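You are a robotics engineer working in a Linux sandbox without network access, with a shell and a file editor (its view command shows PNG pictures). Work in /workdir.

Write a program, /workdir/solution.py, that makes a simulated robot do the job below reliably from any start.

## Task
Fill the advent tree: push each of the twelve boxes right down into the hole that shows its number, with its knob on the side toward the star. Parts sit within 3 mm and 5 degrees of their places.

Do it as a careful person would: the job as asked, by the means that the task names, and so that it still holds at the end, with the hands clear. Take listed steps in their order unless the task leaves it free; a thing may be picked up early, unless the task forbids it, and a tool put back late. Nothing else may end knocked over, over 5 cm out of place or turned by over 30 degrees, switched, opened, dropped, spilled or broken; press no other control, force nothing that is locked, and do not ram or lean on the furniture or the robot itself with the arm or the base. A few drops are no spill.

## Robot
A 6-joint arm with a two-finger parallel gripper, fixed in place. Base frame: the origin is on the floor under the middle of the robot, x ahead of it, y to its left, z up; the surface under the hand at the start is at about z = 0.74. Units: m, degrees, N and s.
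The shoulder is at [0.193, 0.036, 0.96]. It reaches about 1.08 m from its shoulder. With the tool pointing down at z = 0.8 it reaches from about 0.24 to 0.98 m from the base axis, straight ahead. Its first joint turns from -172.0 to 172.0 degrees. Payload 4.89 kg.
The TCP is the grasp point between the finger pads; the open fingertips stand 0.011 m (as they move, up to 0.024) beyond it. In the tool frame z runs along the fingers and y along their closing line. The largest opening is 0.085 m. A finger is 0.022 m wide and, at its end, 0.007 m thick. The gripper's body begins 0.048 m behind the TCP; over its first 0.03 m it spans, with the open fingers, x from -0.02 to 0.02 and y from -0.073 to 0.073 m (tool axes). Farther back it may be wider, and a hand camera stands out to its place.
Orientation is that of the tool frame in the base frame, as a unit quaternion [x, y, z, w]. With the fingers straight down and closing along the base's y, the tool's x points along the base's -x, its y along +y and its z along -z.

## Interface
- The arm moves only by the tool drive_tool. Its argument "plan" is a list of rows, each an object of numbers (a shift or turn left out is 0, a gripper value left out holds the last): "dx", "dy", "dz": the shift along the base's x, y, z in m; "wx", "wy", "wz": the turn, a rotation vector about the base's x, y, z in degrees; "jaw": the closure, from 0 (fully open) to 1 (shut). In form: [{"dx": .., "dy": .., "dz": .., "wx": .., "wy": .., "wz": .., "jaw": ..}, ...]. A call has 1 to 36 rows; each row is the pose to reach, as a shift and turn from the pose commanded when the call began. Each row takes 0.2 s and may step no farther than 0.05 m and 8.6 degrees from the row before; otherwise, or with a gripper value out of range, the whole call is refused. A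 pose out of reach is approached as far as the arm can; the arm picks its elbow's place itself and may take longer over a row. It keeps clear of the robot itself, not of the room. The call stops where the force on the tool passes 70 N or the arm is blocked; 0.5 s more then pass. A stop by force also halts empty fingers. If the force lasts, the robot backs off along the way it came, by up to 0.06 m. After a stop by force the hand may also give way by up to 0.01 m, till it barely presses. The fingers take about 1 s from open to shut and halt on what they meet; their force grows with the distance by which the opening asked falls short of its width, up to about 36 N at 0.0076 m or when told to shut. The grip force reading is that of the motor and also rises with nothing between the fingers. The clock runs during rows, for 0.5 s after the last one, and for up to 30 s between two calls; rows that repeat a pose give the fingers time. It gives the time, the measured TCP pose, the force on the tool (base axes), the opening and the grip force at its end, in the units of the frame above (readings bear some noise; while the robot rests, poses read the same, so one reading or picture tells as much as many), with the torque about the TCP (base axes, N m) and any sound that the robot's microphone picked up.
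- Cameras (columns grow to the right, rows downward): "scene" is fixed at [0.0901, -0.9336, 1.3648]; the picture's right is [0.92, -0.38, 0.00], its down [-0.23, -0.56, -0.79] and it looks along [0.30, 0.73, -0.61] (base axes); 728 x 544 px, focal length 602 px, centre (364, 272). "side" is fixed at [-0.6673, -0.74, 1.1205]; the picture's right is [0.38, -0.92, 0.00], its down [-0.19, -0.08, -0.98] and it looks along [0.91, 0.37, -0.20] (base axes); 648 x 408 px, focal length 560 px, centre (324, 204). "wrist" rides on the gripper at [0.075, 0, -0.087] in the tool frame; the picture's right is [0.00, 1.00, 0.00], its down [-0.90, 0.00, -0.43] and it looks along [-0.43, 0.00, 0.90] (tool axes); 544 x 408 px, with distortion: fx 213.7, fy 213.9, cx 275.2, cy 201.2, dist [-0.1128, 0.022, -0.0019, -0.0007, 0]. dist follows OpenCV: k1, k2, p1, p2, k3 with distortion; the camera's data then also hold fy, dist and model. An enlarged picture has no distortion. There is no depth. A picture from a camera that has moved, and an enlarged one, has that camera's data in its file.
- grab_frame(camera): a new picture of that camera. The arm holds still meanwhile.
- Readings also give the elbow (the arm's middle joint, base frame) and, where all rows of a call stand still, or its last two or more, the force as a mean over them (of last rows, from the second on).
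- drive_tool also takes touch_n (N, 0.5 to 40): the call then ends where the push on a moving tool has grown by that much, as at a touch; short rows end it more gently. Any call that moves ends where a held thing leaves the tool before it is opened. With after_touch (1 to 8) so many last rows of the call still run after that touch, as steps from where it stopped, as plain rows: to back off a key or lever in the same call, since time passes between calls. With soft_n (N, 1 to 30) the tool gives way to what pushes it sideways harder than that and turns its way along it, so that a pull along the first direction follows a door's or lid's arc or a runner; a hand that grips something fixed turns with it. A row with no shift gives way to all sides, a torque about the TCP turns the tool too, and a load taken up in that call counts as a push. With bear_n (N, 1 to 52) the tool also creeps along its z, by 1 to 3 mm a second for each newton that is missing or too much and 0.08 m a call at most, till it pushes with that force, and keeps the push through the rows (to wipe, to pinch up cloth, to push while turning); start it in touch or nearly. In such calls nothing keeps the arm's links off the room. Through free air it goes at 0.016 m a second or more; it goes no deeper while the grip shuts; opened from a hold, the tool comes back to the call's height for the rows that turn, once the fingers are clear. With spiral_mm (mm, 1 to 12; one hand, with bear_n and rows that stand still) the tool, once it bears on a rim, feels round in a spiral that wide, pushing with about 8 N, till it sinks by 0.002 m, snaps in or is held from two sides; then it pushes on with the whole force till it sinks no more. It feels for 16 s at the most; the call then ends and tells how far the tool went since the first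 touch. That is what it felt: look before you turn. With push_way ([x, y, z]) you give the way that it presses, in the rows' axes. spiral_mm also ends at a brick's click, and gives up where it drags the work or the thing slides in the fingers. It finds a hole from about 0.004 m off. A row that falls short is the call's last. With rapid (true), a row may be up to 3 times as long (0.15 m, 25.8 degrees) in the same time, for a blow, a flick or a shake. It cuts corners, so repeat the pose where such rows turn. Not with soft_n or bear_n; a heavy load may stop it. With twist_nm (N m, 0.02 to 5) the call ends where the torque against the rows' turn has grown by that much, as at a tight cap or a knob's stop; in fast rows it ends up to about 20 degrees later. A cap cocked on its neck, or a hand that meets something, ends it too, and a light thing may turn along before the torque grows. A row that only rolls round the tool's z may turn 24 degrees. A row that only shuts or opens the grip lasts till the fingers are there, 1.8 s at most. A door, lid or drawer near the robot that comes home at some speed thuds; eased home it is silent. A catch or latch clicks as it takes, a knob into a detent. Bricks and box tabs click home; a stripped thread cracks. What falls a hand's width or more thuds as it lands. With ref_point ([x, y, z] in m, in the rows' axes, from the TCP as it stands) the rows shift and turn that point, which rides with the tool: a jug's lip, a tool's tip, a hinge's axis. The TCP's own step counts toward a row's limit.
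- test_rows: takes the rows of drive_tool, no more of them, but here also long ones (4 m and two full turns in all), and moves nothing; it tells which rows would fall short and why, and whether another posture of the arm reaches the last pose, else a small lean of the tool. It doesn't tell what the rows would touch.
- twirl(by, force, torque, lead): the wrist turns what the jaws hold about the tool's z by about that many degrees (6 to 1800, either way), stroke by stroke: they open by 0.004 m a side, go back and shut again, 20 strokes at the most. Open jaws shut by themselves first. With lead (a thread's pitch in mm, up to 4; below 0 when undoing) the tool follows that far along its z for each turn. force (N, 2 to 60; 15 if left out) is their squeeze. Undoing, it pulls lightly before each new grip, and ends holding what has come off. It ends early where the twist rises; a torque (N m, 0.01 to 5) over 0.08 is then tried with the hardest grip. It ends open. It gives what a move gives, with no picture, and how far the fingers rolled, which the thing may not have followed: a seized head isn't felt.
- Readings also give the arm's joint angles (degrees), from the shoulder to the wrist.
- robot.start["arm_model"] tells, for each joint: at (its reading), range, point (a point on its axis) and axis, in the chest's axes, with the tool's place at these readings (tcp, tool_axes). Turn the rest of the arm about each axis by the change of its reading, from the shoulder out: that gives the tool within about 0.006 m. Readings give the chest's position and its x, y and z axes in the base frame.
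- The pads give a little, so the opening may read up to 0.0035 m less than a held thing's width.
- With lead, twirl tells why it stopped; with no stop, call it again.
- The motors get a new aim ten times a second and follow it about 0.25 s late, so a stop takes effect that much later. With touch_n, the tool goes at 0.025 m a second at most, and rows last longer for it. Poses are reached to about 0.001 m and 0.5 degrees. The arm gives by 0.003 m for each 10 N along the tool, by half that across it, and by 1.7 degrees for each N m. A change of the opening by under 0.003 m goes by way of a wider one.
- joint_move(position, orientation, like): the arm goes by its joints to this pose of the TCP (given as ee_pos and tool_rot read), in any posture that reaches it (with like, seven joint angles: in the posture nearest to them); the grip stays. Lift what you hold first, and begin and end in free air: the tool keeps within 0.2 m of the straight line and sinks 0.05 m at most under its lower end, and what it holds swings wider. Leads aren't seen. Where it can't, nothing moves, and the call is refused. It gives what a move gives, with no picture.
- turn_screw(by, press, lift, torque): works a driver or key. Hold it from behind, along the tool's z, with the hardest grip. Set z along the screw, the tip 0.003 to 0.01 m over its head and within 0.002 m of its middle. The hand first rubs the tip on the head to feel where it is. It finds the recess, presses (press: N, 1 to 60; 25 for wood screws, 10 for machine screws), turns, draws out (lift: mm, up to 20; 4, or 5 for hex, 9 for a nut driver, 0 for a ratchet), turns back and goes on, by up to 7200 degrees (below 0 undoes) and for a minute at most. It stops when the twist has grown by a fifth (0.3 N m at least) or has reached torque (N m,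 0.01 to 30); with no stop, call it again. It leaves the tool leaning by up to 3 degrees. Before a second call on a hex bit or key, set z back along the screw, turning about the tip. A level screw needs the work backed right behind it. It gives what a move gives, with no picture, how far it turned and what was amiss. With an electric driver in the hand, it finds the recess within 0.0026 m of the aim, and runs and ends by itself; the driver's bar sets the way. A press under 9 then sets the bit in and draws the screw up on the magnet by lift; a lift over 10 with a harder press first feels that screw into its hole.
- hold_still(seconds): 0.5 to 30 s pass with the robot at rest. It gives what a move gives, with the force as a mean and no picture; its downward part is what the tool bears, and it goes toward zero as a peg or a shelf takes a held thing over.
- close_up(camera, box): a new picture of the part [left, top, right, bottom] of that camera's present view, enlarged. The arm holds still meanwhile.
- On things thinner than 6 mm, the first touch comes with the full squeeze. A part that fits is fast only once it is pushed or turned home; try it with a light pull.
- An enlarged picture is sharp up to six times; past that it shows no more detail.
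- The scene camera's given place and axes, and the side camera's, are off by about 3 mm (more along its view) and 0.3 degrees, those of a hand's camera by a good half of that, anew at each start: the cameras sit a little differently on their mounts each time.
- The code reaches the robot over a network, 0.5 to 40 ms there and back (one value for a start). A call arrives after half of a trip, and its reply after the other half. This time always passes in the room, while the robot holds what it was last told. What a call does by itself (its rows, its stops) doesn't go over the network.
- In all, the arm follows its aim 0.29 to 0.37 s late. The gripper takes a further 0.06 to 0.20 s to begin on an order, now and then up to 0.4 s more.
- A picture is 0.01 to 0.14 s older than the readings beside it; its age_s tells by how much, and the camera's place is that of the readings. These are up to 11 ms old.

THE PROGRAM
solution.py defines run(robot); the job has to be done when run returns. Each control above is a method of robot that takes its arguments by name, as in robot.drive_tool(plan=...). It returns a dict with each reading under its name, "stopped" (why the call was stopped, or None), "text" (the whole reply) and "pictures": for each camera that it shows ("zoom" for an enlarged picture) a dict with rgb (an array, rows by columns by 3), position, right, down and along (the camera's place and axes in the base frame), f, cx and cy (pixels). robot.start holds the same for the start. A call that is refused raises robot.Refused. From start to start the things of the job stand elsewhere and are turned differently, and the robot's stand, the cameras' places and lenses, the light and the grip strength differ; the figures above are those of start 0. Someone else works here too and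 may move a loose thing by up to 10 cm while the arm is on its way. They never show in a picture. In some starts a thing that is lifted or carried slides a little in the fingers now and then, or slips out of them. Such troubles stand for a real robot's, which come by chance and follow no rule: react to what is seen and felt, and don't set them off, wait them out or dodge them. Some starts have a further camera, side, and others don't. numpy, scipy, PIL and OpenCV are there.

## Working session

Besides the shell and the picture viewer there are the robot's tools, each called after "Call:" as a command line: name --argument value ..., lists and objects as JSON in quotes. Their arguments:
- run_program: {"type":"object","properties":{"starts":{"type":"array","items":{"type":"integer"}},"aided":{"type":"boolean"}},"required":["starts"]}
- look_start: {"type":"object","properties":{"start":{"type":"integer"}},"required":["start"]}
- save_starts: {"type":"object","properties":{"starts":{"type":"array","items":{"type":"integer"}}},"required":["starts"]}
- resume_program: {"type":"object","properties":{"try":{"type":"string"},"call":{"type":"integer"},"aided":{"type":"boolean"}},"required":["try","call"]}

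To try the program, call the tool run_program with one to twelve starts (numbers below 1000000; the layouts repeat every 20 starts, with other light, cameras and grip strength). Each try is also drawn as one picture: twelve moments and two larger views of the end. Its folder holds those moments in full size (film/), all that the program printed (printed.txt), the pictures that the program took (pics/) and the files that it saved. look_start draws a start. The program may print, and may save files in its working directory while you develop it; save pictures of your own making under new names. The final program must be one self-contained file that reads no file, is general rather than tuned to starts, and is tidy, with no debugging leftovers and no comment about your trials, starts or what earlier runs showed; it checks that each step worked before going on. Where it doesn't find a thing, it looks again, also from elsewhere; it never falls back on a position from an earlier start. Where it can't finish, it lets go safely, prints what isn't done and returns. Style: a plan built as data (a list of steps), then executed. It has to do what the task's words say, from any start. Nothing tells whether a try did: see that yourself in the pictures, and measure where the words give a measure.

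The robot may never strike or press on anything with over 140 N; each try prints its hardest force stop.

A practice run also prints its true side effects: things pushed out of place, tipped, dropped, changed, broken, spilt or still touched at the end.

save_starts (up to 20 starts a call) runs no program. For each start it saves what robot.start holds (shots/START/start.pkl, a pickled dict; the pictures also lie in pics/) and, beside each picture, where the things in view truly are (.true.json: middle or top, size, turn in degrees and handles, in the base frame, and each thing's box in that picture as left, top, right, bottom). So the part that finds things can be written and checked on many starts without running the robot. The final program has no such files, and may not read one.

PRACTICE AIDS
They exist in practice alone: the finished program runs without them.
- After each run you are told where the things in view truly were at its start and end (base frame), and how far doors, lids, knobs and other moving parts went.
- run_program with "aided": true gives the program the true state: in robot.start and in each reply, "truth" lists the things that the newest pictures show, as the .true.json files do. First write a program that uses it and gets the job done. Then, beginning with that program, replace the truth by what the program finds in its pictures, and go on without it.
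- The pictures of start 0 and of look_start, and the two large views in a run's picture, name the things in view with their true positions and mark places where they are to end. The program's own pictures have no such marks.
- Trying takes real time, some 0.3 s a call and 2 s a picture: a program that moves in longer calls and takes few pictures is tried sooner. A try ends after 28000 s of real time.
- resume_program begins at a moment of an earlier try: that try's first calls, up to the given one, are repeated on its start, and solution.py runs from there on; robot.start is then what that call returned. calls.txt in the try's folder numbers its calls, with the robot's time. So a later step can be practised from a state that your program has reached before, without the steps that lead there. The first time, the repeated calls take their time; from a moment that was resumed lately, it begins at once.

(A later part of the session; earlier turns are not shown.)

Call:
run_program --starts '[20,21,22,23,24,27,28,29]' --aided true

```text
start 20: the program ran to its end; ended at 2257 s after 1233 calls; force stops 10, the hardest at 91 N; side effects: none; picture: runs/011_start20/film.png
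truly, at the start (base frame, m): day one box middle [0.497, -0.51, 0.77], turned -60.0 degrees; day two box middle [0.684, 0.012, 0.77], turned 102.0 degrees; day three box middle [0.282, -0.51, 0.77], turned -154.0 degrees; day four box middle [0.578, -0.05, 0.77], turned 51.0 degrees; day five box middle [0.841, -0.184, 0.77], turned -56.0 degrees; day six box middle [0.435, -0.424, 0.77], turned 147.0 degrees; day seven box middle [0.72, -0.176, 0.77], turned 104.0 degrees; day eight box middle [0.341, -0.605, 0.77], turned -18.0 degrees; day nine box middle [0.759, -0.098, 0.77], turned -1.0 degrees; day ten box middle [0.281, -0.327, 0.77], turned 152.0 degrees; day eleven box middle [0.794, -0.285, 0.77], turned 151.0 degrees; day twelve box middle [0.388, -0.37, 0.77], turned -113.0 degrees
truly, at the end (base frame, m): day one box middle [0.526, -0.362, 0.776], turned -109.0 degrees; day two box middle [0.493, -0.326, 0.776], turned -109.0 degrees; day three box middle [0.478, -0.372, 0.776], turned -109.0 degrees; day four box middle [0.46, -0.288, 0.776], turned -109.0 degrees; day five box middle [0.445, -0.335, 0.776], turned -109.0 degrees; day six box middle [0.428, -0.382, 0.776], turned -109.0 degrees; day seven box middle [0.427, -0.256, 0.776], turned -109.0 degrees; day eight box middle [0.411, -0.302, 0.776], turned -109.0 degrees; day nine box middle [0.397, -0.339, 0.776], turned -109.0 degrees; day ten box middle [0.381, -0.386, 0.776], turned -109.0 degrees; day eleven box middle [0.372, -0.284, 0.776], turned -109.0 degrees; day twelve box middle [0.355, -0.331, 0.776], turned -109.0 degrees; advent tree middle [0.461, -0.341, 0.765], turned -109.0 degrees; advent project board middle [0.53, -0.311, 0.744], turned -135.0 degrees
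up 0.89
   #1205 t=2237.0 stopped in row 4: TOUCH ['stops so far: 10, the hardest at 91 N'] F [0.6, 0.2, -0.3] gap 0.0112 [0.4191, -0.3067, 0.8332]
   #1207 rel [-0.18 -2.89 31.58  0.07  0.41 -0.03] hand [-1.14 -3.78  7.43  0.02 -0.75 -0.19] s0.65 tree [ 444.1 -334.5] -108.92 sup 0.99
   #1208 t=2238.3  ['stops so far: 10, the hardest at 91 N'] F [-0.9, 0.9, 0.3] gap 0.0112 [0.419, -0.3067, 0.8615]
   #1209 t=2239.3  ['stops so far: 10, the hardest at 91 N'] F [0.2, 0.2, 0.0] gap 0.0112 [0.4222, -0.307, 0.8635]
   #1211 rel [ 0.14  3.36 54.71 -0.11 -0.21 -0.08] hand [-0.54 -0.52  0.26 -0.24 -0.81 -0.2 ] s0.97 tree [ 444.3 -334.2] -108.88 sup 0.96
   #1212 t=2241.0  ['stops so far: 10, the hardest at 91 N'] F [0.9, 0.1, -0.3] gap 0.0112 [0.4181, -0.3066, 0.8387]
   #1214 rel [ 0.88 -0.65 29.86 -0.09 -0.16 -0.07] hand [-0.78 -0.53  0.04 -0.22 -0.76 -0.2 ] s0.97 tree [ 444.3 -334.1] -108.89 sup 0.97
   #1215 t=2242.2  ['stops so far: 10, the hardest at 91 N'] F [0.4, -0.9, 0.4] gap 0.0112 [0.4194, -0.3059, 0.8399]
   #1217 rel [-0.21  0.21 31.    0.22  0.24  0.33] hand [-0.56 -0.76 -0.04 -0.19 -0.75 -0.04] s0.97 tree [ 444.3 -334.3] -108.89 sup 0.91
   #1218 t=2245.1 stopped in row 11: TOUCH ['stops so far: 10, the hardest at 91 N'] F [-0.7, -0.6, 2.2] gap 0.0112 [0.4197, -0.3058, 0.8087]
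   #1220 rel [-0.32  0.39 -0.05  0.07  0.2   0.29] hand [-0.52 -0.97  0.23 -0.38 -0.68 -0.07] s0.97 tree [ 444.1 -334.2] -108.89 sup 0.90
   #1221 t=2246.6  ['stops so far: 10, the hardest at 91 N'] F [-0.1, -0.7, 0.6] gap 0.0265 [0.4197, -0.3058, 0.8087]
   #1222 t=2248.0  ['stops so far: 10, the hardest at 91 N'] F [1.4, 0.8, 0.4] gap 0.0265 [0.4192, -0.3066, 0.8635]
   #1223 t=2249.2  ['stops so far: 10, the hardest at 91 N'] F [-0.2, 0.0, -0.6] gap 0.0265 [0.3781, -0.311, 0.914]
   #1225 t=2250.8  ['stops so far: 10, the hardest at 91 N'] F [0.7, 0.7, 0.0] gap 0.0265 [0.4174, -0.3258, 0.9146]
   #1227 t=2252.6  ['stops so far: 10, the hardest at 91 N'] F [0.0, -0.7, -0.3] gap 0.0265 [0.4569, -0.3409, 0.9125]
   #1229 t=2254.1  ['stops so far: 10, the hardest at 91 N'] F [-0.1, -0.2, 0.1] gap 0.0265 [0.4985, -0.3543, 0.9141]
   #1231 t=2255.6  ['stops so far: 10, the hardest at 91 N'] F [0.2, -0.2, 0.3] gap 0.0265 [0.5391, -0.3673, 0.9149]
#1232 seated [1, 2, 3, 4, 5, 6, 7, 8, 9, 10, 11, 12]
   #1233 t=2257.4  ['stops so far: 10, the hardest at 91 N'] F [0.0, 0.3, -0.5] gap 0.0852 [0.4208, -0.3297, 0.9939]
Done: all twelve boxes sit right down in their holes.
real 2590 s

start 21: the program ran to its end; ended at 2014 s after 974 calls; force stops 0; side effects: none; picture: runs/011_start21/film.png
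truly, at the start (base frame, m): day one box middle [0.455, -0.6, 0.77], turned 5.0 degrees; day two box middle [0.648, -0.023, 0.77], turned -124.0 degrees; day three box middle [0.297, -0.544, 0.77], turned -43.0 degrees; day four box middle [0.659, -0.14, 0.77], turned 77.0 degrees; day five box middle [0.829, -0.201, 0.77], turned -90.0 degrees; day six box middle [0.402, -0.489, 0.77], turned 114.0 degrees; day seven box middle [0.677, -0.25, 0.77], turned -13.0 degrees; day eight box middle [0.366, -0.676, 0.77], turned 139.0 degrees; day nine box middle [0.776, -0.13, 0.77], turned -121.0 degrees; day ten box middle [0.165, -0.419, 0.767], turned -117.0 degrees; day eleven box middle [0.743, -0.354, 0.767], turned -46.0 degrees; day twelve box middle [0.284, -0.373, 0.77], turned 95.0 degrees; advent tree middle [0.5, -0.352, 0.765], turned -135.0 degrees; advent project board middle [0.495, -0.346, 0.744], turned -135.0 degrees
truly, at the end (base frame, m): day one box middle [0.548, -0.398, 0.776], turned -135.0 degrees; day two box middle [0.535, -0.351, 0.776], turned -135.0 degrees; day three box middle [0.501, -0.385, 0.776], turned -135.0 degrees; day four box middle [0.523, -0.303, 0.776], turned -135.0 degrees; day five box middle [0.487, -0.338, 0.776], turned -135.0 degrees; day six box middle [0.453, -0.374, 0.776], turned -135.0 degrees; day seven box middle [0.506, -0.259, 0.776], turned -135.0 degrees; day eight box middle [0.471, -0.295, 0.776], turned -135.0 degrees; day nine box middle [0.444, -0.322, 0.776], turned -135.0 degrees; day ten box middle [0.408, -0.357, 0.776], turned -135.0 degrees; day eleven box middle [0.444, -0.26, 0.776], turned -135.0 degrees; day twelve box middle [0.41, -0.295, 0.776], turned -135.0 degrees; advent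 tree middle [0.5, -0.351, 0.765], turned -135.0 degrees; advent project board middle [0.495, -0.346, 0.744], turned -135.0 degrees
.06 -0.08  0.19  0.08] hand [-0.41 -1.07  0.22 -0.19 -0.48 -0.27] s0.98 tree [ 487.5 -337.8] -134.66 sup 0.98
#877 picked 12 t 1803.7 real 2172 q6 97.2 gap 0.0113 hand [ 0.72  0.76  1.21 -0.04  0.7  -0.19]
put box 12 into its hole: INDUCED DROP
   #887 saw 2:[ 535. -351.  785.] l1 h-135 s0.92 5:[ 487. -337.  783.] l0 h-135 s0.98 6:[ 453. -373.  783.] l0 h-135 s0.97 10:[ 408. -356.  783.] l0 h-135 s0.97 8:[ 471. -294.  783.] l1 h-135 s0.93 9:[ 444. -321.  783.] l0 h-135 s0.97
#898 shape q 0.91
TRUTH 12 [([0.34, -0.454, 0.765], 149)]
#898 studied 12 [ 330. -453.  787.] True l148 [ 341. -453.  765.] s0.00
#899 free grip on the fallen box 60 best -32.171 chosen -32.171 [ 343. -455.  784.] z [-0.4   0.25 -0.88] x [ 0.74 -0.49 -0.47] (0.044,)
#904 took 0.044 0.0439 phi 120
#905 free spot for the box 300 best 0.011 chosen 0.011 [ 670. -253.  781.] z [ 0.5   0.28 -0.82] x [0.71 0.4  0.57] ()
   #911 t=1906.7 stopped in row 6: TOUCH  F [0.3, -1.0, 0.8] gap 0.0439 [0.6694, -0.2526, 0.7807]
#913 set down
#926 shape q 0.94
TRUTH 12 [([0.684, -0.244, 0.768], 90)]
#926 studied 12 [ 681. -250.  787.] True l89 [ 685. -242.  769.] s0.00
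#927 free grip on the fallen box 328 best 28.261 chosen 28.261 [ 684. -242.  781.] z [-0.41 -0.25 -0.88] x [ 0.77  0.43 -0.48] (0.044,)
#931 took 0.044 0.0439 phi 60
#932 free spot for the box 300 best 0.011 chosen 0.011 [ 670. -253.  782.] z [ 0.5   0.29 -0.82] x [0.71 0.41 0.57] ()
   #938 t=1974.4 stopped in row 5: TOUCH  F [-0.4, -0.3, 0.1] gap 0.0439 [0.6701, -0.2528, 0.7828]
#940 set down
   #942 saw 12:[ 670. -252.  777.] l0 h121 s0.97
#948 picked 12 t 1990.7 real 2396 q6 114.7 gap 0.0114 hand [ 0.38  0.07  1.11 -0.02  0.91 -0.66]
   #952 rel [-0.1  -1.25 55.99  0.06 -0.22  0.15] hand [-0.75 -0.31  1.21 -0.02  0.88 -0.67] s0.97 tree [ 487.8 -337.4] -134.62 sup 0.95
   #955 rel [ 0.31 -0.9  29.98  0.06 -0.22  0.11] hand [-0.61 -0.07  1.41 -0.03  0.87 -0.72] s0.97 tree [ 487.9 -337.6] -134.62 sup 0.96
   #958 rel [-0.2   0.41 30.   -0.13  0.44  0.1 ] hand [-0.49  0.01  1.28 -0.15  0.82 -0.74] s0.97 tree [ 487.8 -337.7] -134.64 sup 0.93
   #959 t=2002.3 stopped in row 10: TOUCH  F [-0.7, -0.1, 1.4] gap 0.0114 [0.4166, -0.3019, 0.8076]
   #961 rel [-0.35  0.46 -0.07 -0.13  0.11  0.04] hand [-0.78 -0.37  1.33 -0.11  0.66 -0.8 ] s0.97 tree [ 487.7 -337.6] -134.64 sup 0.98
#973 seated [1, 2, 3, 4, 5, 6, 7, 8, 9, 10, 11, 12]
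#973 seated [1, 2, 3, 4, 5, 6, 7, 8, 9, 10, 11, 12]
Done: all twelve boxes sit right down in their holes.
real 2428 s

start 22: the program ran to its end; ended at 1418 s after 840 calls; force stops 0; side effects: none; picture: runs/011_start22/film.png
truly, at the start (base frame, m): day one box middle [0.516, -0.581, 0.77], turned 15.0 degrees; day two box middle [0.658, -0.097, 0.77], turned 2.0 degrees; day three box middle [0.351, -0.674, 0.77], turned 47.0 degrees; day four box middle [0.641, -0.248, 0.77], turned -154.0 degrees; day five box middle [0.82, -0.345, 0.77], turned -38.0 degrees; day six box middle [0.445, -0.623, 0.77], turned -71.0 degrees; day seven box middle [0.699, -0.279, 0.77], turned 56.0 degrees; day eight box middle [0.495, -0.711, 0.77], turned 126.0 degrees; day nine box middle [0.747, -0.191, 0.77], turned -98.0 degrees; day ten box middle [0.261, -0.621, 0.77], turned 65.0 degrees; day eleven box middle [0.787, -0.417, 0.77], turned 21.0 degrees; day twelve box middle [0.315, -0.46, 0.77], turned 58.0 degrees; advent tree middle [0.571, -0.423, 0.765], turned -135.0 degrees; advent project board middle [0.566, -0.417, 0.744], turned -135.0 degrees
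truly, at the end (base frame, m): day one box middle [0.619, -0.471, 0.776], turned -135.0 degrees; day two box middle [0.606, -0.423, 0.776], turned -134.0 degrees; day three box middle [0.572, -0.458, 0.776], turned -136.0 degrees; day four box middle [0.594, -0.375, 0.776], turned -135.0 degrees; day five box middle [0.559, -0.41, 0.776], turned -135.0 degrees; day six box middle [0.523, -0.445, 0.776], turned -135.0 degrees; day seven box middle [0.578, -0.331, 0.776], turned -135.0 degrees; day eight box middle [0.542, -0.366, 0.776], turned -135.0 degrees; day nine box middle [0.515, -0.394, 0.776], turned -136.0 degrees; day ten box middle [0.479, -0.429, 0.776], turned -135.0 degrees; day eleven box middle [0.515, -0.333, 0.776], turned -135.0 degrees; day twelve box middle [0.481, -0.367, 0.776], turned -135.0 degrees; advent tree middle [0.571, -0.423, 0.765], turned -135.0 degrees; advent project board middle [0.566, -0.417, 0.744], turned -135.0 degrees
-134 s0.90
#748 shape q 0.92
TRUTH 4 [([0.683, -0.362, 0.765], 149)]
#748 studied 4 [ 688. -361.  787.] True l91 [ 689. -355.  771.] s0.00
#749 free grip on the fallen box 252 best 0.695 chosen 0.695 [ 682. -346.  789.] z [ 0.   -0.55 -0.84] x [ 0.95  0.26 -0.16] (0.038,)
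#753 took 0.038 0.038 phi 80
#754 free spot for the box 300 best 0.015 chosen 0.015 [ 704. -338.  789.] z [ 0.5   0.29 -0.82] x [0.71 0.41 0.57] ()
   #760 t=1288.0 stopped in row 5: TOUCH  F [1.2, -0.8, 1.8] gap 0.038 [0.7036, -0.3381, 0.7908]
#762 set down
#775 shape q 0.88
TRUTH 4 [([0.706, -0.336, 0.766], 90)]
#775 studied 4 [ 702. -340.  787.] True l89 [ 706. -335.  767.] s0.00
#776 free grip on the fallen box 294 best 28.158 chosen 28.158 [ 707. -335.  780.] z [-0.42 -0.24 -0.87] x [ 0.75  0.45 -0.48] (0.038,)
#780 took 0.038 0.0385 phi 60
#781 free spot for the box 300 best 0.013 chosen 0.013 [ 707. -337.  782.] z [ 0.5   0.29 -0.82] x [0.71 0.41 0.57] ()
   #787 t=1354.1 stopped in row 6: TOUCH  F [1.4, 0.0, 0.8] gap 0.0385 [0.7073, -0.3367, 0.7824]
#789 set down
   #791 saw 4:[ 708. -336.  777.] l0 h-150 s0.91
#797 picked 4 t 1368.8 real 1512 q6 22.3 gap 0.0114 hand [-0.24 -0.54  0.01 -0.11 -0.26  0.05]
TRUE TREE [ 0.56 -0.41  0.78] -134.79862789804744 falsified by 0.0751626753108568
   #799 t=1371.0 stopped in row 2: the held thing left the tool  F [-1.1, 0.2, 1.5] gap 0.0 [0.7104, -0.3452, 0.8638]
put box 4 into its hole: the move was stopped in row 2: the held thing left the tool; the commanded pose is now the measured one
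   #804 saw 4:[ 727. -360.  777.] l1 h-160 s0.89 2:[ 606. -424.  783.] l1 h-134 s0.92
#810 picked 4 t 1384.4 real 1531 q6 30.6 gap 0.0109 hand [-0.16  0.35 -0.07 -0.03 -0.11  0.09]
   #814 rel None hand [-0.44  0.52 -0.52  0.03 -0.06 -0.04] s0.95 tree [ 501. -361.] -144.18 sup 0.08
#818 tree [ 558.27 -409.91  781.22   -0.     -0.   -134.89]
   #821 rel [-0.06 -0.45 54.77  0.01 -0.02 -0.19] hand [-0.43  0.57 -0.35  0.04 -0.09 -0.  ] s0.96 tree [ 558.8 -409.9] -134.84 sup 0.84
   #824 rel [ 0.28 -0.16 29.49  0.   -0.08  0.21] hand [-0.65  0.69 -0.1   0.03 -0.16  0.01] s0.96 tree [ 558.8 -409.8] -134.76 sup 0.73
   #825 t=1406.2 stopped in row 10: TOUCH  F [-1.1, -0.3, 0.7] gap 0.0109 [0.6002, -0.3809, 0.8093]
   #827 rel [-0.47 -0.03 -0.15  0.03 -0.06  0.23] hand [-0.08  0.47 -0.26  0.02 -0.11 -0.02] s0.96 tree [ 558.3 -410.3] -134.81 sup 0.78
#839 seated [1, 2, 3, 4, 5, 6, 7, 8, 9, 10, 11, 12]
Done: all twelve boxes sit right down in their holes.
real 1592 s

start 23: the program ran to its end; ended at 1660 s after 825 calls; force stops 0; side effects: none; picture: runs/011_start23/film.png
truly, at the start (base frame, m): day one box middle [0.447, -0.588, 0.77], turned -133.0 degrees; day two box middle [0.663, -0.081, 0.77], turned -114.0 degrees; day three box middle [0.33, -0.528, 0.77], turned -131.0 degrees; day four box middle [0.478, -0.175, 0.766], turned 154.0 degrees; day five box middle [0.825, -0.199, 0.77], turned 150.0 degrees; day six box middle [0.419, -0.467, 0.77], turned -92.0 degrees; day seven box middle [0.613, -0.247, 0.77], turned -134.0 degrees; day eight box middle [0.413, -0.704, 0.77], turned -164.0 degrees; day nine box middle [0.682, -0.188, 0.77], turned -2.0 degrees; day ten box middle [0.188, -0.47, 0.768], turned 166.0 degrees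; day eleven box middle [0.713, -0.362, 0.77], turned 42.0 degrees; day twelve box middle [0.304, -0.38, 0.77], turned -141.0 degrees; advent tree middle [0.536, -0.387, 0.765], turned -135.0 degrees; advent project board middle [0.53, -0.382, 0.744], turned -135.0 degrees
truly, at the end (base frame, m): day one box middle [0.584, -0.435, 0.776], turned -135.0 degrees; day two box middle [0.571, -0.389, 0.776], turned -135.0 degrees; day three box middle [0.536, -0.423, 0.776], turned -135.0 degrees; day four box middle [0.559, -0.339, 0.776], turned -135.0 degrees; day five box middle [0.523, -0.376, 0.776], turned -135.0 degrees; day six box middle [0.488, -0.411, 0.776], turned -135.0 degrees; day seven box middle [0.542, -0.296, 0.776], turned -135.0 degrees; day eight box middle [0.507, -0.331, 0.776], turned -135.0 degrees; day nine box middle [0.48, -0.358, 0.776], turned -135.0 degrees; day ten box middle [0.444, -0.394, 0.776], turned -135.0 degrees; day eleven box middle [0.48, -0.297, 0.776], turned -135.0 degrees; day twelve box middle [0.445, -0.331, 0.776], turned -135.0 degrees; advent tree middle [0.536, -0.387, 0.765], turned -135.0 degrees; advent project board middle [0.53, -0.382, 0.744], turned -135.0 degrees
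] hand [-0.29  0.49  0.68  2.74  0.3   0.35] s0.97 tree [ 523.  -374.8] -135.12 sup 0.98
   #751 rel [-0.2   0.36 30.19  0.17 -0.08 -0.15] hand [-0.45  0.27  0.2   2.71  0.36  0.25] s0.97 tree [ 523.1 -374.8] -135.14 sup 1.00
   #752 t=1530.7 stopped in row 10: TOUCH  F [0.4, -0.8, 0.7] gap 0.0115 [0.4867, -0.3044, 0.8078]
   #754 rel [ 0.28 -0.01 -0.04 -0.27 -0.04 -0.19] hand [-0.31  0.13  0.43  2.2   0.25  0.36] s0.97 tree [ 523.  -374.9] -135.14 sup 0.92
#762 picked 12 t 1540.5 real 1863 q6 -23.4 gap 0.0113 hand [-0.11  0.23  0.46 -0.17  0.22  0.12]
put box 12 into its hole: INDUCED DROP
   #772 saw 1:[ 584. -435.  782.] l1 h-135 s0.98 2:[ 570. -388.  783.] l1 h-135 s0.98 5:[ 523. -375.  783.] l0 h-135 s0.98 6:[ 487. -410.  783.] l0 h-135 s0.98 4:[ 558. -338.  783.] l0 h-135 s0.95 3:[ 537. -422.  799.] l16 h-135 s0.68
   #774 saw 1:[ 584. -435.  783.] l0 h-135 s0.98 2:[ 571. -388.  782.] l1 h-135 s0.95 3:[ 536. -422.  783.] l0 h-135 s0.97
   #776 saw 3:[ 537. -422.  783.] l0 h-135 s0.96
   #778 saw 1:[ 584. -435.  783.] l1 h-135 s0.95 12:[ 530. -504.  768.] l90 h65 s0.97 3:[ 536. -422.  783.] l0 h-135 s0.96
TRUTH 12 [([0.533, -0.498, 0.768], 90)]
#778 studied 12 [ 541. -489.  787.] True l90 [ 532. -498.  768.] s0.97
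#779 free grip on the fallen box 112 best 27.705 chosen 27.705 [ 532. -498.  780.] z [ 0.17  0.47 -0.87] x [-0.3  -0.81 -0.5 ] (0.044,)
#784 took 0.044 0.044 phi 60
#785 free spot for the box 300 best 0.011 chosen 0.011 [ 339. -321.  782.] z [-0.57 -0.   -0.82] x [-0.82  0.    0.57] ()
   #791 t=1619.4 stopped in row 7: TOUCH  F [-0.6, 0.7, 0.8] gap 0.044 [0.3395, -0.3207, 0.7761]
#793 set down
   #795 saw 11:[ 483. -296.  777.] l3 h-134 s0.98 12:[ 333. -315.  773.] l14 h88 s0.98
#802 picked 12 t 1637.0 real 1959 q6 109.8 gap 0.0111 hand [ 0.02 -0.47  0.21  0.14  0.69  0.19]
   #806 rel [ 0.83 -1.09 54.02  0.05  0.16  0.  ] hand [-0.25 -1.25 -0.3   0.06  0.42  0.03] s0.98 tree [ 523.2 -374.7] -135.15 sup 0.99
   #809 rel [ 0.07  0.31 29.68 -0.23 -0.25 -0.02] hand [-0.19 -1.26 -0.37  0.06  0.49  0.14] s0.98 tree [ 523.1 -374.7] -135.12 sup 0.82
   #810 t=1647.4 stopped in row 10: TOUCH  F [0.6, 0.5, 1.0] gap 0.0111 [0.4529, -0.3386, 0.8088]
   #812 rel [-0.35 -0.1  -0.1  -0.2  -0.08 -0.02] hand [-0.43 -1.19 -0.04 -0.02  0.64  0.18] s0.98 tree [ 523.3 -374.8] -135.08 sup 1.00
#824 seated [1, 2, 3, 4, 5, 6, 7, 8, 9, 10, 11, 12]
#824 seated [1, 2, 3, 4, 5, 6, 7, 8, 9, 10, 11, 12]
Done: all twelve boxes sit right down in their holes.
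real 1983 s

start 24: the program ran to its end; ended at 2807 s after 1239 calls; force stops 1, the hardest at 88 N; side effects: none; picture: runs/011_start24/film.png
truly, at the start (base frame, m): day one box middle [0.425, -0.552, 0.77], turned 141.0 degrees; day two box middle [0.629, -0.04, 0.77], turned 164.0 degrees; day three box middle [0.25, -0.547, 0.77], turned -152.0 degrees; day four box middle [0.472, -0.146, 0.77], turned 60.0 degrees; day five box middle [0.742, -0.254, 0.77], turned 43.0 degrees; day six box middle [0.358, -0.42, 0.77], turned 25.0 degrees; day seven box middle [0.648, -0.233, 0.77], turned -25.0 degrees; day eight box middle [0.318, -0.622, 0.77], turned 88.0 degrees; day nine box middle [0.672, -0.15, 0.77], turned 129.0 degrees; day ten box middle [0.237, -0.45, 0.77], turned 41.0 degrees; day eleven box middle [0.679, -0.315, 0.77], turned -139.0 degrees; day twelve box middle [0.214, -0.36, 0.765], turned -131.0 degrees; advent tree middle [0.5, -0.352, 0.765], turned -135.0 degrees; advent project board middle [0.495, -0.347, 0.744], turned -135.0 degrees
truly, at the end (base frame, m): day one box middle [0.547, -0.398, 0.776], turned -135.0 degrees; day two box middle [0.534, -0.351, 0.776], turned -135.0 degrees; day three box middle [0.499, -0.385, 0.776], turned -135.0 degrees; day four box middle [0.522, -0.302, 0.776], turned -135.0 degrees; day five box middle [0.487, -0.338, 0.776], turned -135.0 degrees; day six box middle [0.452, -0.373, 0.776], turned -135.0 degrees; day seven box middle [0.506, -0.259, 0.776], turned -135.0 degrees; day eight box middle [0.47, -0.294, 0.776], turned -135.0 degrees; day nine box middle [0.443, -0.321, 0.776], turned -135.0 degrees; day ten box middle [0.408, -0.357, 0.776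], turned -135.0 degrees; day eleven box middle [0.444, -0.26, 0.776], turned -135.0 degrees; day twelve box middle [0.409, -0.294, 0.776], turned -135.0 degrees; advent tree middle [0.499, -0.35, 0.765], turned -135.0 degrees; advent project board middle [0.495, -0.347, 0.744], turned -135.0 degrees
.0109 [0.6618, -0.3141, 0.803]
#1212 picked 12 t 2781.8 real 3354 q6 141.0 gap 0.0109 hand [ 0.24  0.23  0.04 -0.11 -0.74 -0.02]
   #1213 t=2783.2  ['stops so far: 1, the hardest at 88 N'] F [0.4, 0.1, -0.8] gap 0.0109 [0.6621, -0.3113, 0.8646]
   #1214 t=2787.8  ['stops so far: 1, the hardest at 88 N'] F [0.1, 0.1, -0.7] gap 0.0109 [0.4377, -0.3045, 0.8626]
   #1215 t=2789.3  ['stops so far: 1, the hardest at 88 N'] F [-0.3, -0.4, 0.6] gap 0.0109 [0.4134, -0.3013, 0.8631]
   #1217 rel [ 1.19 -2.09 54.35 -0.   -0.12  0.11] hand [ 0.41 -1.29  0.26 -0.15 -0.67 -0.01] s0.98 tree [ 486.2 -337.8] -134.89 sup 0.94
   #1218 t=2790.9  ['stops so far: 1, the hardest at 88 N'] F [-0.1, 0.6, -0.9] gap 0.0109 [0.4167, -0.3033, 0.8382]
   #1220 rel [ 0.2   1.35 29.47 -0.05 -0.07  0.07] hand [ 0.35 -1.51  0.05 -0.2  -0.62 -0.03] s0.98 tree [ 486.3 -337.9] -134.87 sup 1.00
   #1221 t=2792.1  ['stops so far: 1, the hardest at 88 N'] F [0.1, 0.0, -0.6] gap 0.0109 [0.4159, -0.3017, 0.8402]
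   #1223 rel [-0.21 -0.37 31.29 -0.06 -0.07  0.07] hand [ 0.4  -1.6  -0.06 -0.2  -0.61 -0.02] s0.98 tree [ 486.3 -337.8] -134.87 sup 1.00
   #1224 t=2794.9 stopped in row 11: TOUCH ['stops so far: 1, the hardest at 88 N'] F [0.8, -1.3, 0.6] gap 0.0109 [0.4159, -0.3015, 0.8086]
   #1226 rel [-0.43 -0.4  -0.16 -0.04  0.02  0.02] hand [ 0.44 -1.64  0.28 -0.51 -0.66 -0.01] s0.98 tree [ 486.2 -337.9] -134.95 sup 0.92
   #1227 t=2796.3  ['stops so far: 1, the hardest at 88 N'] F [-0.2, 0.2, 0.4] gap 0.0267 [0.4158, -0.3015, 0.8086]
   #1228 t=2797.8  ['stops so far: 1, the hardest at 88 N'] F [0.7, 0.6, 0.1] gap 0.0267 [0.4168, -0.3007, 0.8619]
   #1229 t=2799.0  ['stops so far: 1, the hardest at 88 N'] F [-0.8, -0.1, -0.4] gap 0.0267 [0.4382, -0.2888, 0.9154]
   #1231 t=2800.4  ['stops so far: 1, the hardest at 88 N'] F [0.1, 0.4, 0.1] gap 0.0267 [0.4653, -0.3183, 0.9122]
   #1233 t=2801.9  ['stops so far: 1, the hardest at 88 N'] F [0.0, 0.4, 0.5] gap 0.0267 [0.498, -0.3501, 0.916]
   #1235 t=2803.4  ['stops so far: 1, the hardest at 88 N'] F [-0.9, -0.2, 0.0] gap 0.0267 [0.5267, -0.3804, 0.9123]
   #1237 t=2804.8  ['stops so far: 1, the hardest at 88 N'] F [-0.1, -0.4, 1.2] gap 0.0267 [0.5582, -0.41, 0.9146]
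#1238 seated [1, 2, 3, 4, 5, 6, 7, 8, 9, 10, 11, 12]
#1238 seated [1, 2, 3, 4, 5, 6, 7, 8, 9, 10, 11, 12]
   #1239 t=2806.6  ['stops so far: 1, the hardest at 88 N'] F [0.2, 0.3, -0.2] gap 0.0851 [0.4664, -0.3227, 0.9938]
Done: all twelve boxes sit right down in their holes.
real 3380 s

start 27: the program ran to its end; ended at 1564 s after 865 calls; force stops 0; side effects: none; picture: runs/011_start27/film.png
truly, at the start (base frame, m): day one box middle [0.434, -0.769, 0.77], turned -10.0 degrees; day two box middle [0.677, -0.277, 0.77], turned -81.0 degrees; day three box middle [0.267, -0.754, 0.77], turned 35.0 degrees; day four box middle [0.566, -0.278, 0.77], turned -121.0 degrees; day five box middle [0.824, -0.439, 0.77], turned 17.0 degrees; day six box middle [0.45, -0.639, 0.77], turned 63.0 degrees; day seven box middle [0.66, -0.426, 0.77], turned -24.0 degrees; day eight box middle [0.33, -0.837, 0.77], turned -170.0 degrees; day nine box middle [0.772, -0.355, 0.77], turned -75.0 degrees; day ten box middle [0.291, -0.649, 0.77], turned -141.0 degrees; day eleven box middle [0.727, -0.46, 0.77], turned -151.0 degrees; day twelve box middle [0.311, -0.552, 0.77], turned 8.0 degrees
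truly, at the end (base frame, m): day one box middle [0.585, -0.579, 0.776], turned -135.0 degrees; day two box middle [0.572, -0.531, 0.776], turned -135.0 degrees; day three box middle [0.537, -0.566, 0.776], turned -135.0 degrees; day four box middle [0.559, -0.483, 0.776], turned -135.0 degrees; day five box middle [0.524, -0.517, 0.776], turned -135.0 degrees; day six box middle [0.488, -0.553, 0.776], turned -135.0 degrees; day seven box middle [0.543, -0.439, 0.776], turned -135.0 degrees; day eight box middle [0.507, -0.474, 0.776], turned -135.0 degrees; day nine box middle [0.48, -0.502, 0.776], turned -135.0 degrees; day ten box middle [0.445, -0.536, 0.776], turned -135.0 degrees; day eleven box middle [0.481, -0.44, 0.776], turned -135.0 degrees; day twelve box middle [0.446, -0.475, 0.776], turned -135.0 degrees; advent tree middle [0.536, -0.53, 0.765], turned -135.0 degrees; advent project board middle [0.53, -0.523, 0.744], turned -135.0 degrees
1  0.03  0.19] hand [-0.82 -0.19  0.45  0.16 -0.64 -0.17] s0.97 tree [ 524.6 -517.6] -135.03 sup 0.81
   #794 t=1490.8 stopped in row 4: TOUCH  F [0.5, 0.3, 1.1] gap 0.0114 [0.4876, -0.448, 0.833]
   #796 rel [ 0.48  0.54 24.58 -0.04  0.06  0.1 ] hand [-0.71 -0.29  0.45  0.06 -0.52 -0.12] s0.97 tree [ 524.7 -517.8] -134.99 sup 0.85
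   #800 rel [ 0.66  0.8  53.89  0.12 -0.42  0.15] hand [-0.53  0.28  0.28  0.1  -0.68 -0.21] s0.97 tree [ 524.8 -517.9] -135.02 sup 0.98
   #803 rel [-0.06 -0.44 29.79 -0.02  0.08  0.14] hand [-0.79 -0.22  0.38  0.03 -0.64 -0.2 ] s0.97 tree [ 524.7 -517.6] -135.01 sup 0.98
   #804 t=1497.6 stopped in row 11: TOUCH  F [0.8, 0.3, 0.0] gap 0.0114 [0.4873, -0.447, 0.8084]
   #806 rel [-0.21  0.02 -0.09 -0.11  0.07  0.14] hand [-1.02  0.11  0.46 -0.01 -0.51 -0.21] s0.97 tree [ 524.8 -517.7] -135.02 sup 1.00
#815 picked 12 t 1511.0 real 1946 q6 -164.8 gap 0.0114 hand [ 2.21  0.27 -0.1  -0.25  0.07 12.  ]
put box 12 into its hole: INDUCED DROP
   #826 saw 12:[ 566. -571.  816.] l27 h-126 s0.97 4:[ 560. -482.  783.] l0 h-135 s0.97 6:[ 488. -553.  783.] l1 h-135 s0.97 5:[ 524. -517.  783.] l1 h-135 s0.97 2:[ 572. -530.  783.] l1 h-135 s0.84 3:[ 537. -565.  783.] l2 h-135 s0.74
#832 picked 12 t 1538.8 real 1972 q6 -24.2 gap 0.0113 hand [-0.84  0.18 -0.35  0.01 -0.   -0.28]
   #836 rel [ 0.37 -0.58 54.68  0.    0.06  0.17] hand [-0.6  -0.14 -0.12  0.04 -0.04 -0.31] s0.98 tree [ 524.8 -517.6] -135.00 sup 0.94
   #839 rel [-0.03  0.42 29.29  0.06  0.09 -0.33] hand [-0.93 -0.11  0.05  0.1  -0.01 -0.29] s0.97 tree [ 524.8 -517.4] -134.98 sup 0.97
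   #840 t=1545.0 stopped in row 4: TOUCH  F [0.3, 0.4, 0.0] gap 0.0113 [0.4532, -0.482, 0.8335]
   #842 rel [ 0.15  0.61 24.5  -0.08  0.18 -0.18] hand [-0.79 -0.16  0.11 -0.05  0.08 -0.16] s0.98 tree [ 524.8 -517.5] -135.00 sup 0.91
   #846 rel [-0.8  -0.09 54.57 -0.11  0.21 -0.2 ] hand [-0.37 -0.21  0.08 -0.08  0.11 -0.17] s0.98 tree [ 524.7 -517.7] -135.00 sup 0.97
   #849 rel [ 0.29 -0.53 29.21  0.08 -0.29  0.29] hand [-0.74 -0.07  0.14 -0.11  0.14 -0.19] s0.97 tree [ 524.9 -517.6] -135.00 sup 0.98
   #850 t=1551.6 stopped in row 10: TOUCH  F [-0.7, -0.4, 0.6] gap 0.0113 [0.4528, -0.4814, 0.8089]
   #852 rel [ 0.34 -0.04 -0.07 -0.09 -0.11  0.22] hand [-0.41  0.   -0.09 -0.34  0.17 -0.16] s0.98 tree [ 524.8 -517.8] -134.94 sup 0.99
#864 seated [1, 2, 3, 4, 5, 6, 7, 8, 9, 10, 11, 12]
#864 seated [1, 2, 3, 4, 5, 6, 7, 8, 9, 10, 11, 12]
Done: all twelve boxes sit right down in their holes.
real 2002 s

start 28: the program ran to its end; ended at 1931 s after 1025 calls; force stops 0; side effects: none; picture: runs/011_start28/film.png
truly, at the start (base frame, m): day one box middle [0.544, -0.528, 0.77], turned 116.0 degrees; day two box middle [0.786, -0.075, 0.77], turned 113.0 degrees; day three box middle [0.432, -0.549, 0.77], turned -141.0 degrees; day four box middle [0.612, -0.066, 0.77], turned -64.0 degrees; day five box middle [0.853, -0.244, 0.77], turned -89.0 degrees; day six box middle [0.455, -0.48, 0.77], turned -101.0 degrees; day seven box middle [0.686, -0.226, 0.77], turned -45.0 degrees; day eight box middle [0.485, -0.639, 0.77], turned 1.0 degrees; day nine box middle [0.764, -0.195, 0.77], turned 97.0 degrees; day ten box middle [0.247, -0.472, 0.77], turned -16.0 degrees; day eleven box middle [0.762, -0.331, 0.77], turned -68.0 degrees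; day twelve box middle [0.321, -0.404, 0.77], turned -53.0 degrees; advent tree middle [0.571, -0.352, 0.765], turned -135.0 degrees
truly, at the end (base frame, m): day one box middle [0.618, -0.401, 0.776], turned -134.0 degrees; day two box middle [0.603, -0.354, 0.776], turned -133.0 degrees; day three box middle [0.57, -0.389, 0.776], turned -134.0 degrees; day four box middle [0.589, -0.306, 0.776], turned -133.0 degrees; day five box middle [0.555, -0.342, 0.776], turned -134.0 degrees; day six box middle [0.521, -0.379, 0.776], turned -134.0 degrees; day seven box middle [0.572, -0.262, 0.776], turned -133.0 degrees; day eight box middle [0.67, -0.351, 0.766], turned -57.0 degrees; day nine box middle [0.511, -0.327, 0.776], turned -134.0 degrees; day ten box middle [0.477, -0.363, 0.776], turned -133.0 degrees; day eleven box middle [0.51, -0.265, 0.776], turned -134.0 degrees; day twelve box middle [0.476, -0.301, 0.776], turned -134.0 degrees; advent tree middle [0.568, -0.354, 0.765], turned -133.0 degrees; advent project board middle [0.566, -0.347, 0.744], turned -135.0 degrees
8
   #908 rel [ 0.24 -0.39 30.29  0.41 -0.12 -0.1 ] hand [-1.39  0.33  1.14  1.6  -0.38 -4.46] s0.98 tree [ 556.2 -341.5] -133.37 sup 0.91
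   #909 t=1764.1 stopped in row 11: TOUCH  F [1.0, -0.2, 0.8] gap 0.0117 [0.4835, -0.3079, 0.8078]
   #911 rel [ 0.38  0.4  -0.1   0.03  0.06 -0.17] hand [-1.07  0.42  1.45  1.22 -0.2  -4.53] s0.98 tree [ 556.1 -341.6] -133.37 sup 0.94
#923 seated [1, 2, 3, 4, 5, 6, 7, 9, 10, 11, 12]
   #925 saw 1:[ 618. -401.  784.] l1 h-133 s0.98 2:[ 603. -353.  783.] l1 h-133 s0.98 6:[ 521. -378.  783.] l0 h-133 s0.98 4:[ 589. -305.  783.] l0 h-133 s0.92 5:[ 555. -341.  783.] l0 h-134 s0.98
   #929 saw 2:[ 603. -353.  783.] l1 h-133 s0.97 5:[ 556. -342.  783.] l1 h-133 s0.97 4:[ 589. -305.  784.] l0 h-133 s0.95 6:[ 521. -379.  783.] l0 h-133 s0.98 10:[ 476. -363.  783.] l0 h-133 s0.98 11:[ 510. -265.  783.] l1 h-134 s0.99 12:[ 476. -301.  784.] l1 h-134 s0.98 7:[ 572. -262.  784.] l0 h-133 s0.97
   #931 saw 6:[ 521. -378.  783.] l0 h-133 s0.97 10:[ 477. -363.  784.] l1 h-133 s0.98 12:[ 476. -300.  783.] l0 h-134 s0.86 5:[ 556. -341.  783.] l1 h-134 s0.97 9:[ 511. -326.  784.] l0 h-133 s0.97
   #933 saw 1:[ 618. -400.  783.] l1 h-134 s0.98 6:[ 521. -378.  783.] l0 h-133 s0.98 3:[ 571. -387.  779.] l43 h-128 s0.71
   #949 saw 11:[ 511. -265.  783.] l0 h-134 s0.98 12:[ 477. -301.  783.] l0 h-134 s0.97
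   #951 saw 12:[ 477. -300.  783.] l0 h-134 s0.96
   #975 saw 1:[ 618. -400.  784.] l1 h-134 s0.98 2:[ 603. -353.  784.] l0 h-133 s0.98 3:[ 571. -389.  783.] l0 h-133 s0.96
   #977 saw 1:[ 619. -401.  784.] l0 h-134 s0.90 2:[ 604. -354.  783.] l0 h-133 s0.97 4:[ 590. -306.  783.] l0 h-133 s0.96 5:[ 556. -341.  786.] l3 h-134 s0.88
   #979 saw 1:[ 619. -401.  784.] l1 h-133 s0.98 2:[ 604. -353.  783.] l0 h-133 s0.97 5:[ 556. -341.  784.] l1 h-134 s0.98 4:[ 590. -305.  784.] l0 h-133 s0.96 6:[ 522. -378.  783.] l1 h-133 s0.97 10:[ 477. -363.  784.] l1 h-133 s0.98
   #991 saw 1:[ 618. -401.  783.] l0 h-134 s0.95 2:[ 603. -354.  783.] l0 h-133 s0.89
   #997 saw 5:[ 556. -342.  783.] l0 h-134 s0.94 11:[ 511. -265.  783.] l0 h-134 s0.98 4:[ 590. -309.  777.] l8 h-136 s0.89
   #999 saw 6:[ 522. -379.  785.] l7 h-133 s0.88 4:[ 590. -305.  784.] l0 h-133 s0.93 10:[ 477. -363.  784.] l0 h-133 s0.97 11:[ 511. -264.  784.] l0 h-134 s0.98 12:[ 477. -301.  783.] l0 h-133 s0.97
put box 8 into its hole: no picture shows the boxes [8]
#1024 seated [1, 2, 3, 4, 5, 6, 7, 9, 10, 11, 12]
Not done: the boxes [8] were not seen to sit in their holes.
real 2473 s

start 29: the program ran to its end; ended at 1780 s after 893 calls; force stops 0; side effects: none; picture: runs/011_start29/film.png
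truly, at the start (base frame, m): day one box middle [0.505, -0.591, 0.768], turned -113.0 degrees; day two box middle [0.526, -0.055, 0.767], turned -22.0 degrees; day three box middle [0.274, -0.565, 0.77], turned -64.0 degrees; day four box middle [0.45, -0.17, 0.77], turned -91.0 degrees; day five box middle [0.789, -0.197, 0.77], turned -111.0 degrees; day six box middle [0.436, -0.523, 0.77], turned -153.0 degrees; day seven box middle [0.648, -0.226, 0.77], turned -134.0 degrees; day eight box middle [0.424, -0.633, 0.77], turned 177.0 degrees; day nine box middle [0.634, -0.118, 0.77], turned 33.0 degrees; day ten box middle [0.17, -0.519, 0.77], turned 120.0 degrees; day eleven box middle [0.719, -0.316, 0.77], turned 73.0 degrees; day twelve box middle [0.291, -0.43, 0.77], turned -24.0 degrees; advent tree middle [0.5, -0.352, 0.765], turned -135.0 degrees; advent project board middle [0.495, -0.346, 0.744], turned -135.0 degrees
truly, at the end (base frame, m): day one box middle [0.548, -0.4, 0.776], turned -135.0 degrees; day two box middle [0.535, -0.351, 0.776], turned -135.0 degrees; day three box middle [0.501, -0.386, 0.776], turned -135.0 degrees; day four box middle [0.523, -0.304, 0.776], turned -135.0 degrees; day five box middle [0.487, -0.339, 0.776], turned -135.0 degrees; day six box middle [0.453, -0.374, 0.776], turned -135.0 degrees; day seven box middle [0.507, -0.26, 0.776], turned -135.0 degrees; day eight box middle [0.472, -0.295, 0.776], turned -135.0 degrees; day nine box middle [0.444, -0.322, 0.776], turned -135.0 degrees; day ten box middle [0.408, -0.358, 0.776], turned -135.0 degrees; day eleven box middle [0.444, -0.261, 0.776], turned -135.0 degrees; day twelve box middle [0.41, -0.295, 0.776], turned -135.0 degrees; advent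 tree middle [0.5, -0.351, 0.765], turned -135.0 degrees; advent project board middle [0.495, -0.346, 0.744], turned -135.0 degrees
 0.03 -0.15] hand [-0.11  1.09  1.17 -0.13  0.97 -0.18] s0.98 tree [ 488.3 -339.6] -135.21 sup 0.98
   #815 t=1596.9 stopped in row 10: TOUCH  F [0.9, -0.4, 1.1] gap 0.0112 [0.4503, -0.2671, 0.8084]
   #817 rel [ 0.34 -0.35 -0.13 -0.2   0.03 -0.03] hand [-0.02  0.86  1.17 -0.71  0.93  0.  ] s0.98 tree [ 487.9 -339.6] -135.14 sup 0.99
#826 picked 12 t 1610.2 real 1883 q6 -143.3 gap 0.0119 hand [-0.06 -0.74 -0.13 -0.11 -0.28 -0.43]
put box 12 into its hole: INDUCED DROP
   #836 saw 2:[ 535. -352.  784.] l1 h-135 s0.97 5:[ 487. -339.  783.] l0 h-135 s0.98 4:[ 523. -304.  784.] l1 h-135 s0.97 8:[ 472. -295.  783.] l0 h-135 s0.98 11:[ 444. -261.  783.] l0 h-135 s0.99 7:[ 507. -260.  783.] l0 h-135 s0.96
   #838 saw 1:[ 548. -400.  785.] l1 h-135 s0.98 2:[ 535. -352.  783.] l0 h-135 s0.98 4:[ 523. -304.  783.] l1 h-135 s0.97 5:[ 487. -339.  783.] l0 h-135 s0.96
   #840 saw 2:[ 536. -352.  783.] l0 h-135 s0.98 4:[ 523. -304.  783.] l0 h-135 s0.97
   #842 saw 4:[ 523. -303.  784.] l0 h-135 s0.97 7:[ 507. -259.  784.] l0 h-135 s0.91
   #847 saw 8:[ 471. -295.  784.] l0 h-135 s0.97 2:[ 535. -352.  784.] l1 h-135 s0.97 4:[ 522. -305.  784.] l0 h-135 s0.97
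#847 shape q 0.64
TRUTH 12 [([0.577, -0.295, 0.768], 90)]
#847 studied 12 [ 568. -291.  788.] True l89 [ 577. -294.  770.] s0.00
#848 free grip on the fallen box 118 best 27.930 chosen 27.930 [ 577. -295.  782.] z [-0.46 -0.17 -0.87] x [ 0.81  0.32 -0.49] (0.044,)
#852 took 0.044 0.044 phi 60
#853 free spot for the box 300 best 0.011 chosen 0.011 [ 619. -192.  783.] z [ 0.29  0.5  -0.82] x [0.41 0.71 0.57] ()
   #859 t=1741.0 stopped in row 6: TOUCH  F [0.3, 0.2, 0.6] gap 0.044 [0.6191, -0.192, 0.7817]
#861 set down
   #863 saw 12:[ 621. -191.  778.] l0 h-30 s0.97
#870 picked 12 t 1758.9 real 2064 q6 -91.0 gap 0.0112 hand [0.   0.17 0.83 0.43 1.09 0.06]
   #874 rel [ 1.85  0.87 54.85 -0.2  -0.03 -0.05] hand [0.05 0.93 0.35 0.19 1.15 0.03] s0.98 tree [ 488.1 -339.3] -135.10 sup 0.98
   #877 rel [-0.71  0.24 28.97  0.18 -0.2  -0.01] hand [-0.    1.05  0.47  0.11  1.15  0.04] s0.98 tree [ 488.1 -339.4] -135.12 sup 0.99
   #878 t=1768.3 stopped in row 10: TOUCH  F [-0.1, -0.3, 1.6] gap 0.0112 [0.4166, -0.3011, 0.8089]
   #880 rel [-0.41 -0.31 -0.13 -0.13 -0.06 -0.02] hand [-0.33  0.88  0.48 -0.2   1.31  0.08] s0.98 tree [ 488.4 -339.3] -135.08 sup 0.87
#892 seated [1, 2, 3, 4, 5, 6, 7, 8, 9, 10, 11, 12]
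#892 seated [1, 2, 3, 4, 5, 6, 7, 8, 9, 10, 11, 12]
Done: all twelve boxes sit right down in their holes.
real 2084 s
```

```bash
cd /workdir/runs; grep -v "^ *#[0-9]* \(saw\|rel\)" 011_start20/printed.txt | grep -v "t=[0-9.]*  \['stops so far" | cut -c1-230 | grep -n -B14 -A40 "stops so far: 1," | head -130
```

```text
62-#414 took 0.056 0.056 phi 120
63-#415 free spot for the box 281 best 0.010 chosen 0.010 [ 680. -170.  779.] z [ 0.5   0.29 -0.82] x [0.71 0.41 0.57] ()
64-   #421 t=687.3 stopped in row 6: TOUCH  F [0.4, -0.3, -0.5] gap 0.056 [0.682, -0.1705, 0.7791]
65-#423 set down
66-#436 shape q 1.01
67-TRUTH 7 [([0.696, -0.162, 0.768], 90)]
68-#436 studied 7 [ 687. -161.  787.] True l91 [ 696. -162.  770.] s0.00
69-#437 free grip on the fallen box 316 best 27.519 chosen 27.519 [ 695. -162.  780.] z [-0.44 -0.27 -0.86] x [ 0.74  0.44 -0.51] (0.056,)
70-#442 took 0.056 0.0562 phi 60
71-#443 free spot for the box 281 best 0.010 chosen 0.010 [ 680. -171.  780.] z [ 0.5   0.29 -0.82] x [0.71 0.41 0.57] ()
72-   #449 t=754.7 stopped in row 6: TOUCH  F [0.7, -0.8, 0.8] gap 0.0562 [0.6797, -0.1701, 0.7796]
73-#451 set down
74-#459 picked 7 t 771.7 real 858 q6 121.7 gap 0.011 hand [ 0.85  0.74  1.13 -0.07 -0.53 -0.66]
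75-   #464 t=778.9   F [0.3, 13.2, 51.4] gap 0.0116 [0.5485, -0.2295, 0.8603]
76:   #467 t=780.1 stopped in row 3: the force on the tool passed its limit at 87 N (the readings are from after the stop) ['stops so far: 1, the hardest at 87 N'] F [0.9, 0.2, 6.4] gap 0.0111 [0.5499, -0.2314, 0.861]
77-put box 7 into its hole: the move was stopped in row 3: the force on the tool passed its limit at 87 N (the readings are from after the stop); the commanded pose is now the measured one
78-#469 free spot for the box 300 best 0.011 chosen 0.011 [ 436. -447.  801.] z [ 0.03 -0.04 -1.  ] x [ 0.44  0.9  -0.02] ()
79:   #474 t=801.4 stopped in row 5: TOUCH ['stops so far: 1, the hardest at 87 N'] F [0.3, -0.5, -0.7] gap 0.0111 [0.4358, -0.4485, 0.8019]
80-#476 set down
81-#484 picked 7 t 819.5 real 912 q6 58.3 gap 0.0113 hand [ 0.97  0.53 -0.12 -0.33  0.31 -0.11]
82-   #492 t=826.5 stopped in row 3: the force on the tool passed its limit at 83 N (the readings are from after the stop) ['stops so far: 2, the hardest at 87 N'] F [-0.4, -0.7, 5.8] gap 0.011 [0.5517, -0.2307, 0.8608]
83-put box 7 into its hole: the move was stopped in row 3: the force on the tool passed its limit at 83 N (the readings are from after the stop); the commanded pose is now the measured one
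84-#494 free spot for the box 300 best 0.011 chosen 0.011 [ 436. -447.  801.] z [ 0.04 -0.03 -1.  ] x [ 0.47  0.88 -0.01] ()
85-   #499 t=847.8 stopped in row 5: TOUCH ['stops so far: 2, the hardest at 87 N'] F [0.9, 0.1, -0.8] gap 0.011 [0.4361, -0.4479, 0.802]
86-#501 set down
87-#510 picked 7 t 866.1 real 959 q6 58.1 gap 0.0113 hand [ 0.58  0.19  0.15  0.09  0.12 -0.64]
88-   #518 t=873.1 stopped in row 3: the force on the tool passed its limit at 86 N (the readings are from after the stop) ['stops so far: 3, the hardest at 87 N'] F [0.6, 0.7, 6.8] gap 0.0113 [0.5515, -0.2322, 0.8608]
89-put box 7 into its hole: the move was stopped in row 3: the force on the tool passed its limit at 86 N (the readings are from after the stop); the commanded pose is now the measured one
90-#520 free spot for the box 300 best 0.011 chosen 0.011 [ 437. -448.  801.] z [ 0.01 -0.01 -1.  ] x [ 0.47  0.88 -0.01] ()
91-   #525 t=894.7 stopped in row 5: TOUCH ['stops so far: 3, the hardest at 87 N'] F [0.0, 0.3, 1.0] gap 0.0113 [0.4371, -0.448, 0.8015]
92-#527 set down
93-#535 picked 7 t 912.1 real 1014 q6 57.7 gap 0.0114 hand [ 0.6  -0.17  0.89  0.02  0.41 -0.08]
94-   #543 t=919.1 stopped in row 3: the force on the tool passed its limit at 84 N (the readings are from after the stop) ['stops so far: 4, the hardest at 87 N'] F [-1.8, 0.1, 6.1] gap 0.0114 [0.5514, -0.2313, 0.8608]
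95-put box 7 into its hole: the move was stopped in row 3: the force on the tool passed its limit at 84 N (the readings are from after the stop); the commanded pose is now the measured one
96-#545 free spot for the box 300 best 0.011 chosen 0.011 [ 436. -448.  801.] z [ 0.03 -0.02 -1.  ] x [0.5  0.87 0.  ] ()
97-   #550 t=940.4 stopped in row 5: TOUCH ['stops so far: 4, the hardest at 87 N'] F [0.9, -0.4, 0.7] gap 0.0114 [0.4374, -0.4478, 0.8019]
98-#552 set down
99-#561 picked 7 t 959.6 real 1071 q6 59.1 gap 0.0114 hand [ 0.55 -0.17  0.1  -0.6  -0.03 -0.27]
100-   #569 t=966.6 stopped in row 3: the force on the tool passed its limit at 83 N (the readings are from after the stop) ['stops so far: 5, the hardest at 87 N'] F [0.8, 0.0, 6.2] gap 0.0114 [0.5524, -0.2318, 0.8609]
101-put box 7 into its hole: the move was stopped in row 3: the force on the tool passed its limit at 83 N (the readings are from after the stop); the commanded pose is now the measured one
102-#571 free spot for the box 300 best 0.011 chosen 0.011 [ 437. -448.  801.] z [ 0.01 -0.02 -1.  ] x [ 0.49  0.87 -0.02] ()
103-   #576 t=987.9 stopped in row 5: TOUCH ['stops so far: 5, the hardest at 87 N'] F [0.0, 0.6, -0.5] gap 0.0114 [0.4371, -0.4496, 0.8017]
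104-#578 set down
105-#585 picked 8 t 1002.4 real 1117 q6 -147.9 gap 0.0115 hand [-0.37 -0.51 -0.01 -0.28 -2.38  0.19]
106-put box 8 into its hole: INDUCED DROP
107-#607 shape q 0.76
108-TRUTH 8 [([0.63, -0.289, 0.766], 90)]
109-#607 studied 8 [ 618. -291.  787.] True l90 [ 629. -288.  767.] s0.00
110-#608 free grip on the fallen box 282 best 0.986 chosen 0.986 [ 658. -268.  780.] z [-0.32 -0.39 -0.87] x [ 0.55  0.67 -0.5 ] (0.012,)
111-#613 took 0.012 0.0118 phi 60
112-#614 free spot for the box 300 best 0.014 chosen 0.014 [ 673. -355.  812.] z [ 0.57 -0.   -0.82] x [0.82 0.   0.57] ()
113-   #620 t=1103.8 stopped in row 5: TOUCH ['stops so far: 5, the hardest at 87 N'] F [-0.4, 0.0, 0.2] gap 0.0118 [0.6737, -0.3542, 0.8119]
114-#622 set down
115-#631 picked 8 t 1121.6 real 1285 q6 23.3 gap 0.0112 hand [ 0.12  0.35  1.48 -0.   -1.28  0.06]
116-   #639 t=1127.6 stopped in row 3: the force on the tool passed its limit at 83 N (the readings are from after the stop) ['stops so far: 6, the hardest at 87 N'] F [-2.4, -0.9, 5.2] gap 0.0112 [0.5125, -0.27, 0.8603]
117-put box 8 into its hole: the move was stopped in row 3: the force on the tool passed its limit at 83 N (the readings are from after the stop); the commanded pose is now the measured one
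118-#641 free spot for the box 300 best 0.012 chosen 0.012 [ 678. -346.  801.] z [ 0.01 -0.01 -1.  ] x [-1.    0.01 -0.01] ()
119-   #646 t=1146.4 stopped in row 5: TOUCH ['stops so far: 6, the hardest at 87 N'] F [-0.9, 0.5, 1.4] gap 0.0112 [0.6797, -0.3469, 0.8018]
```

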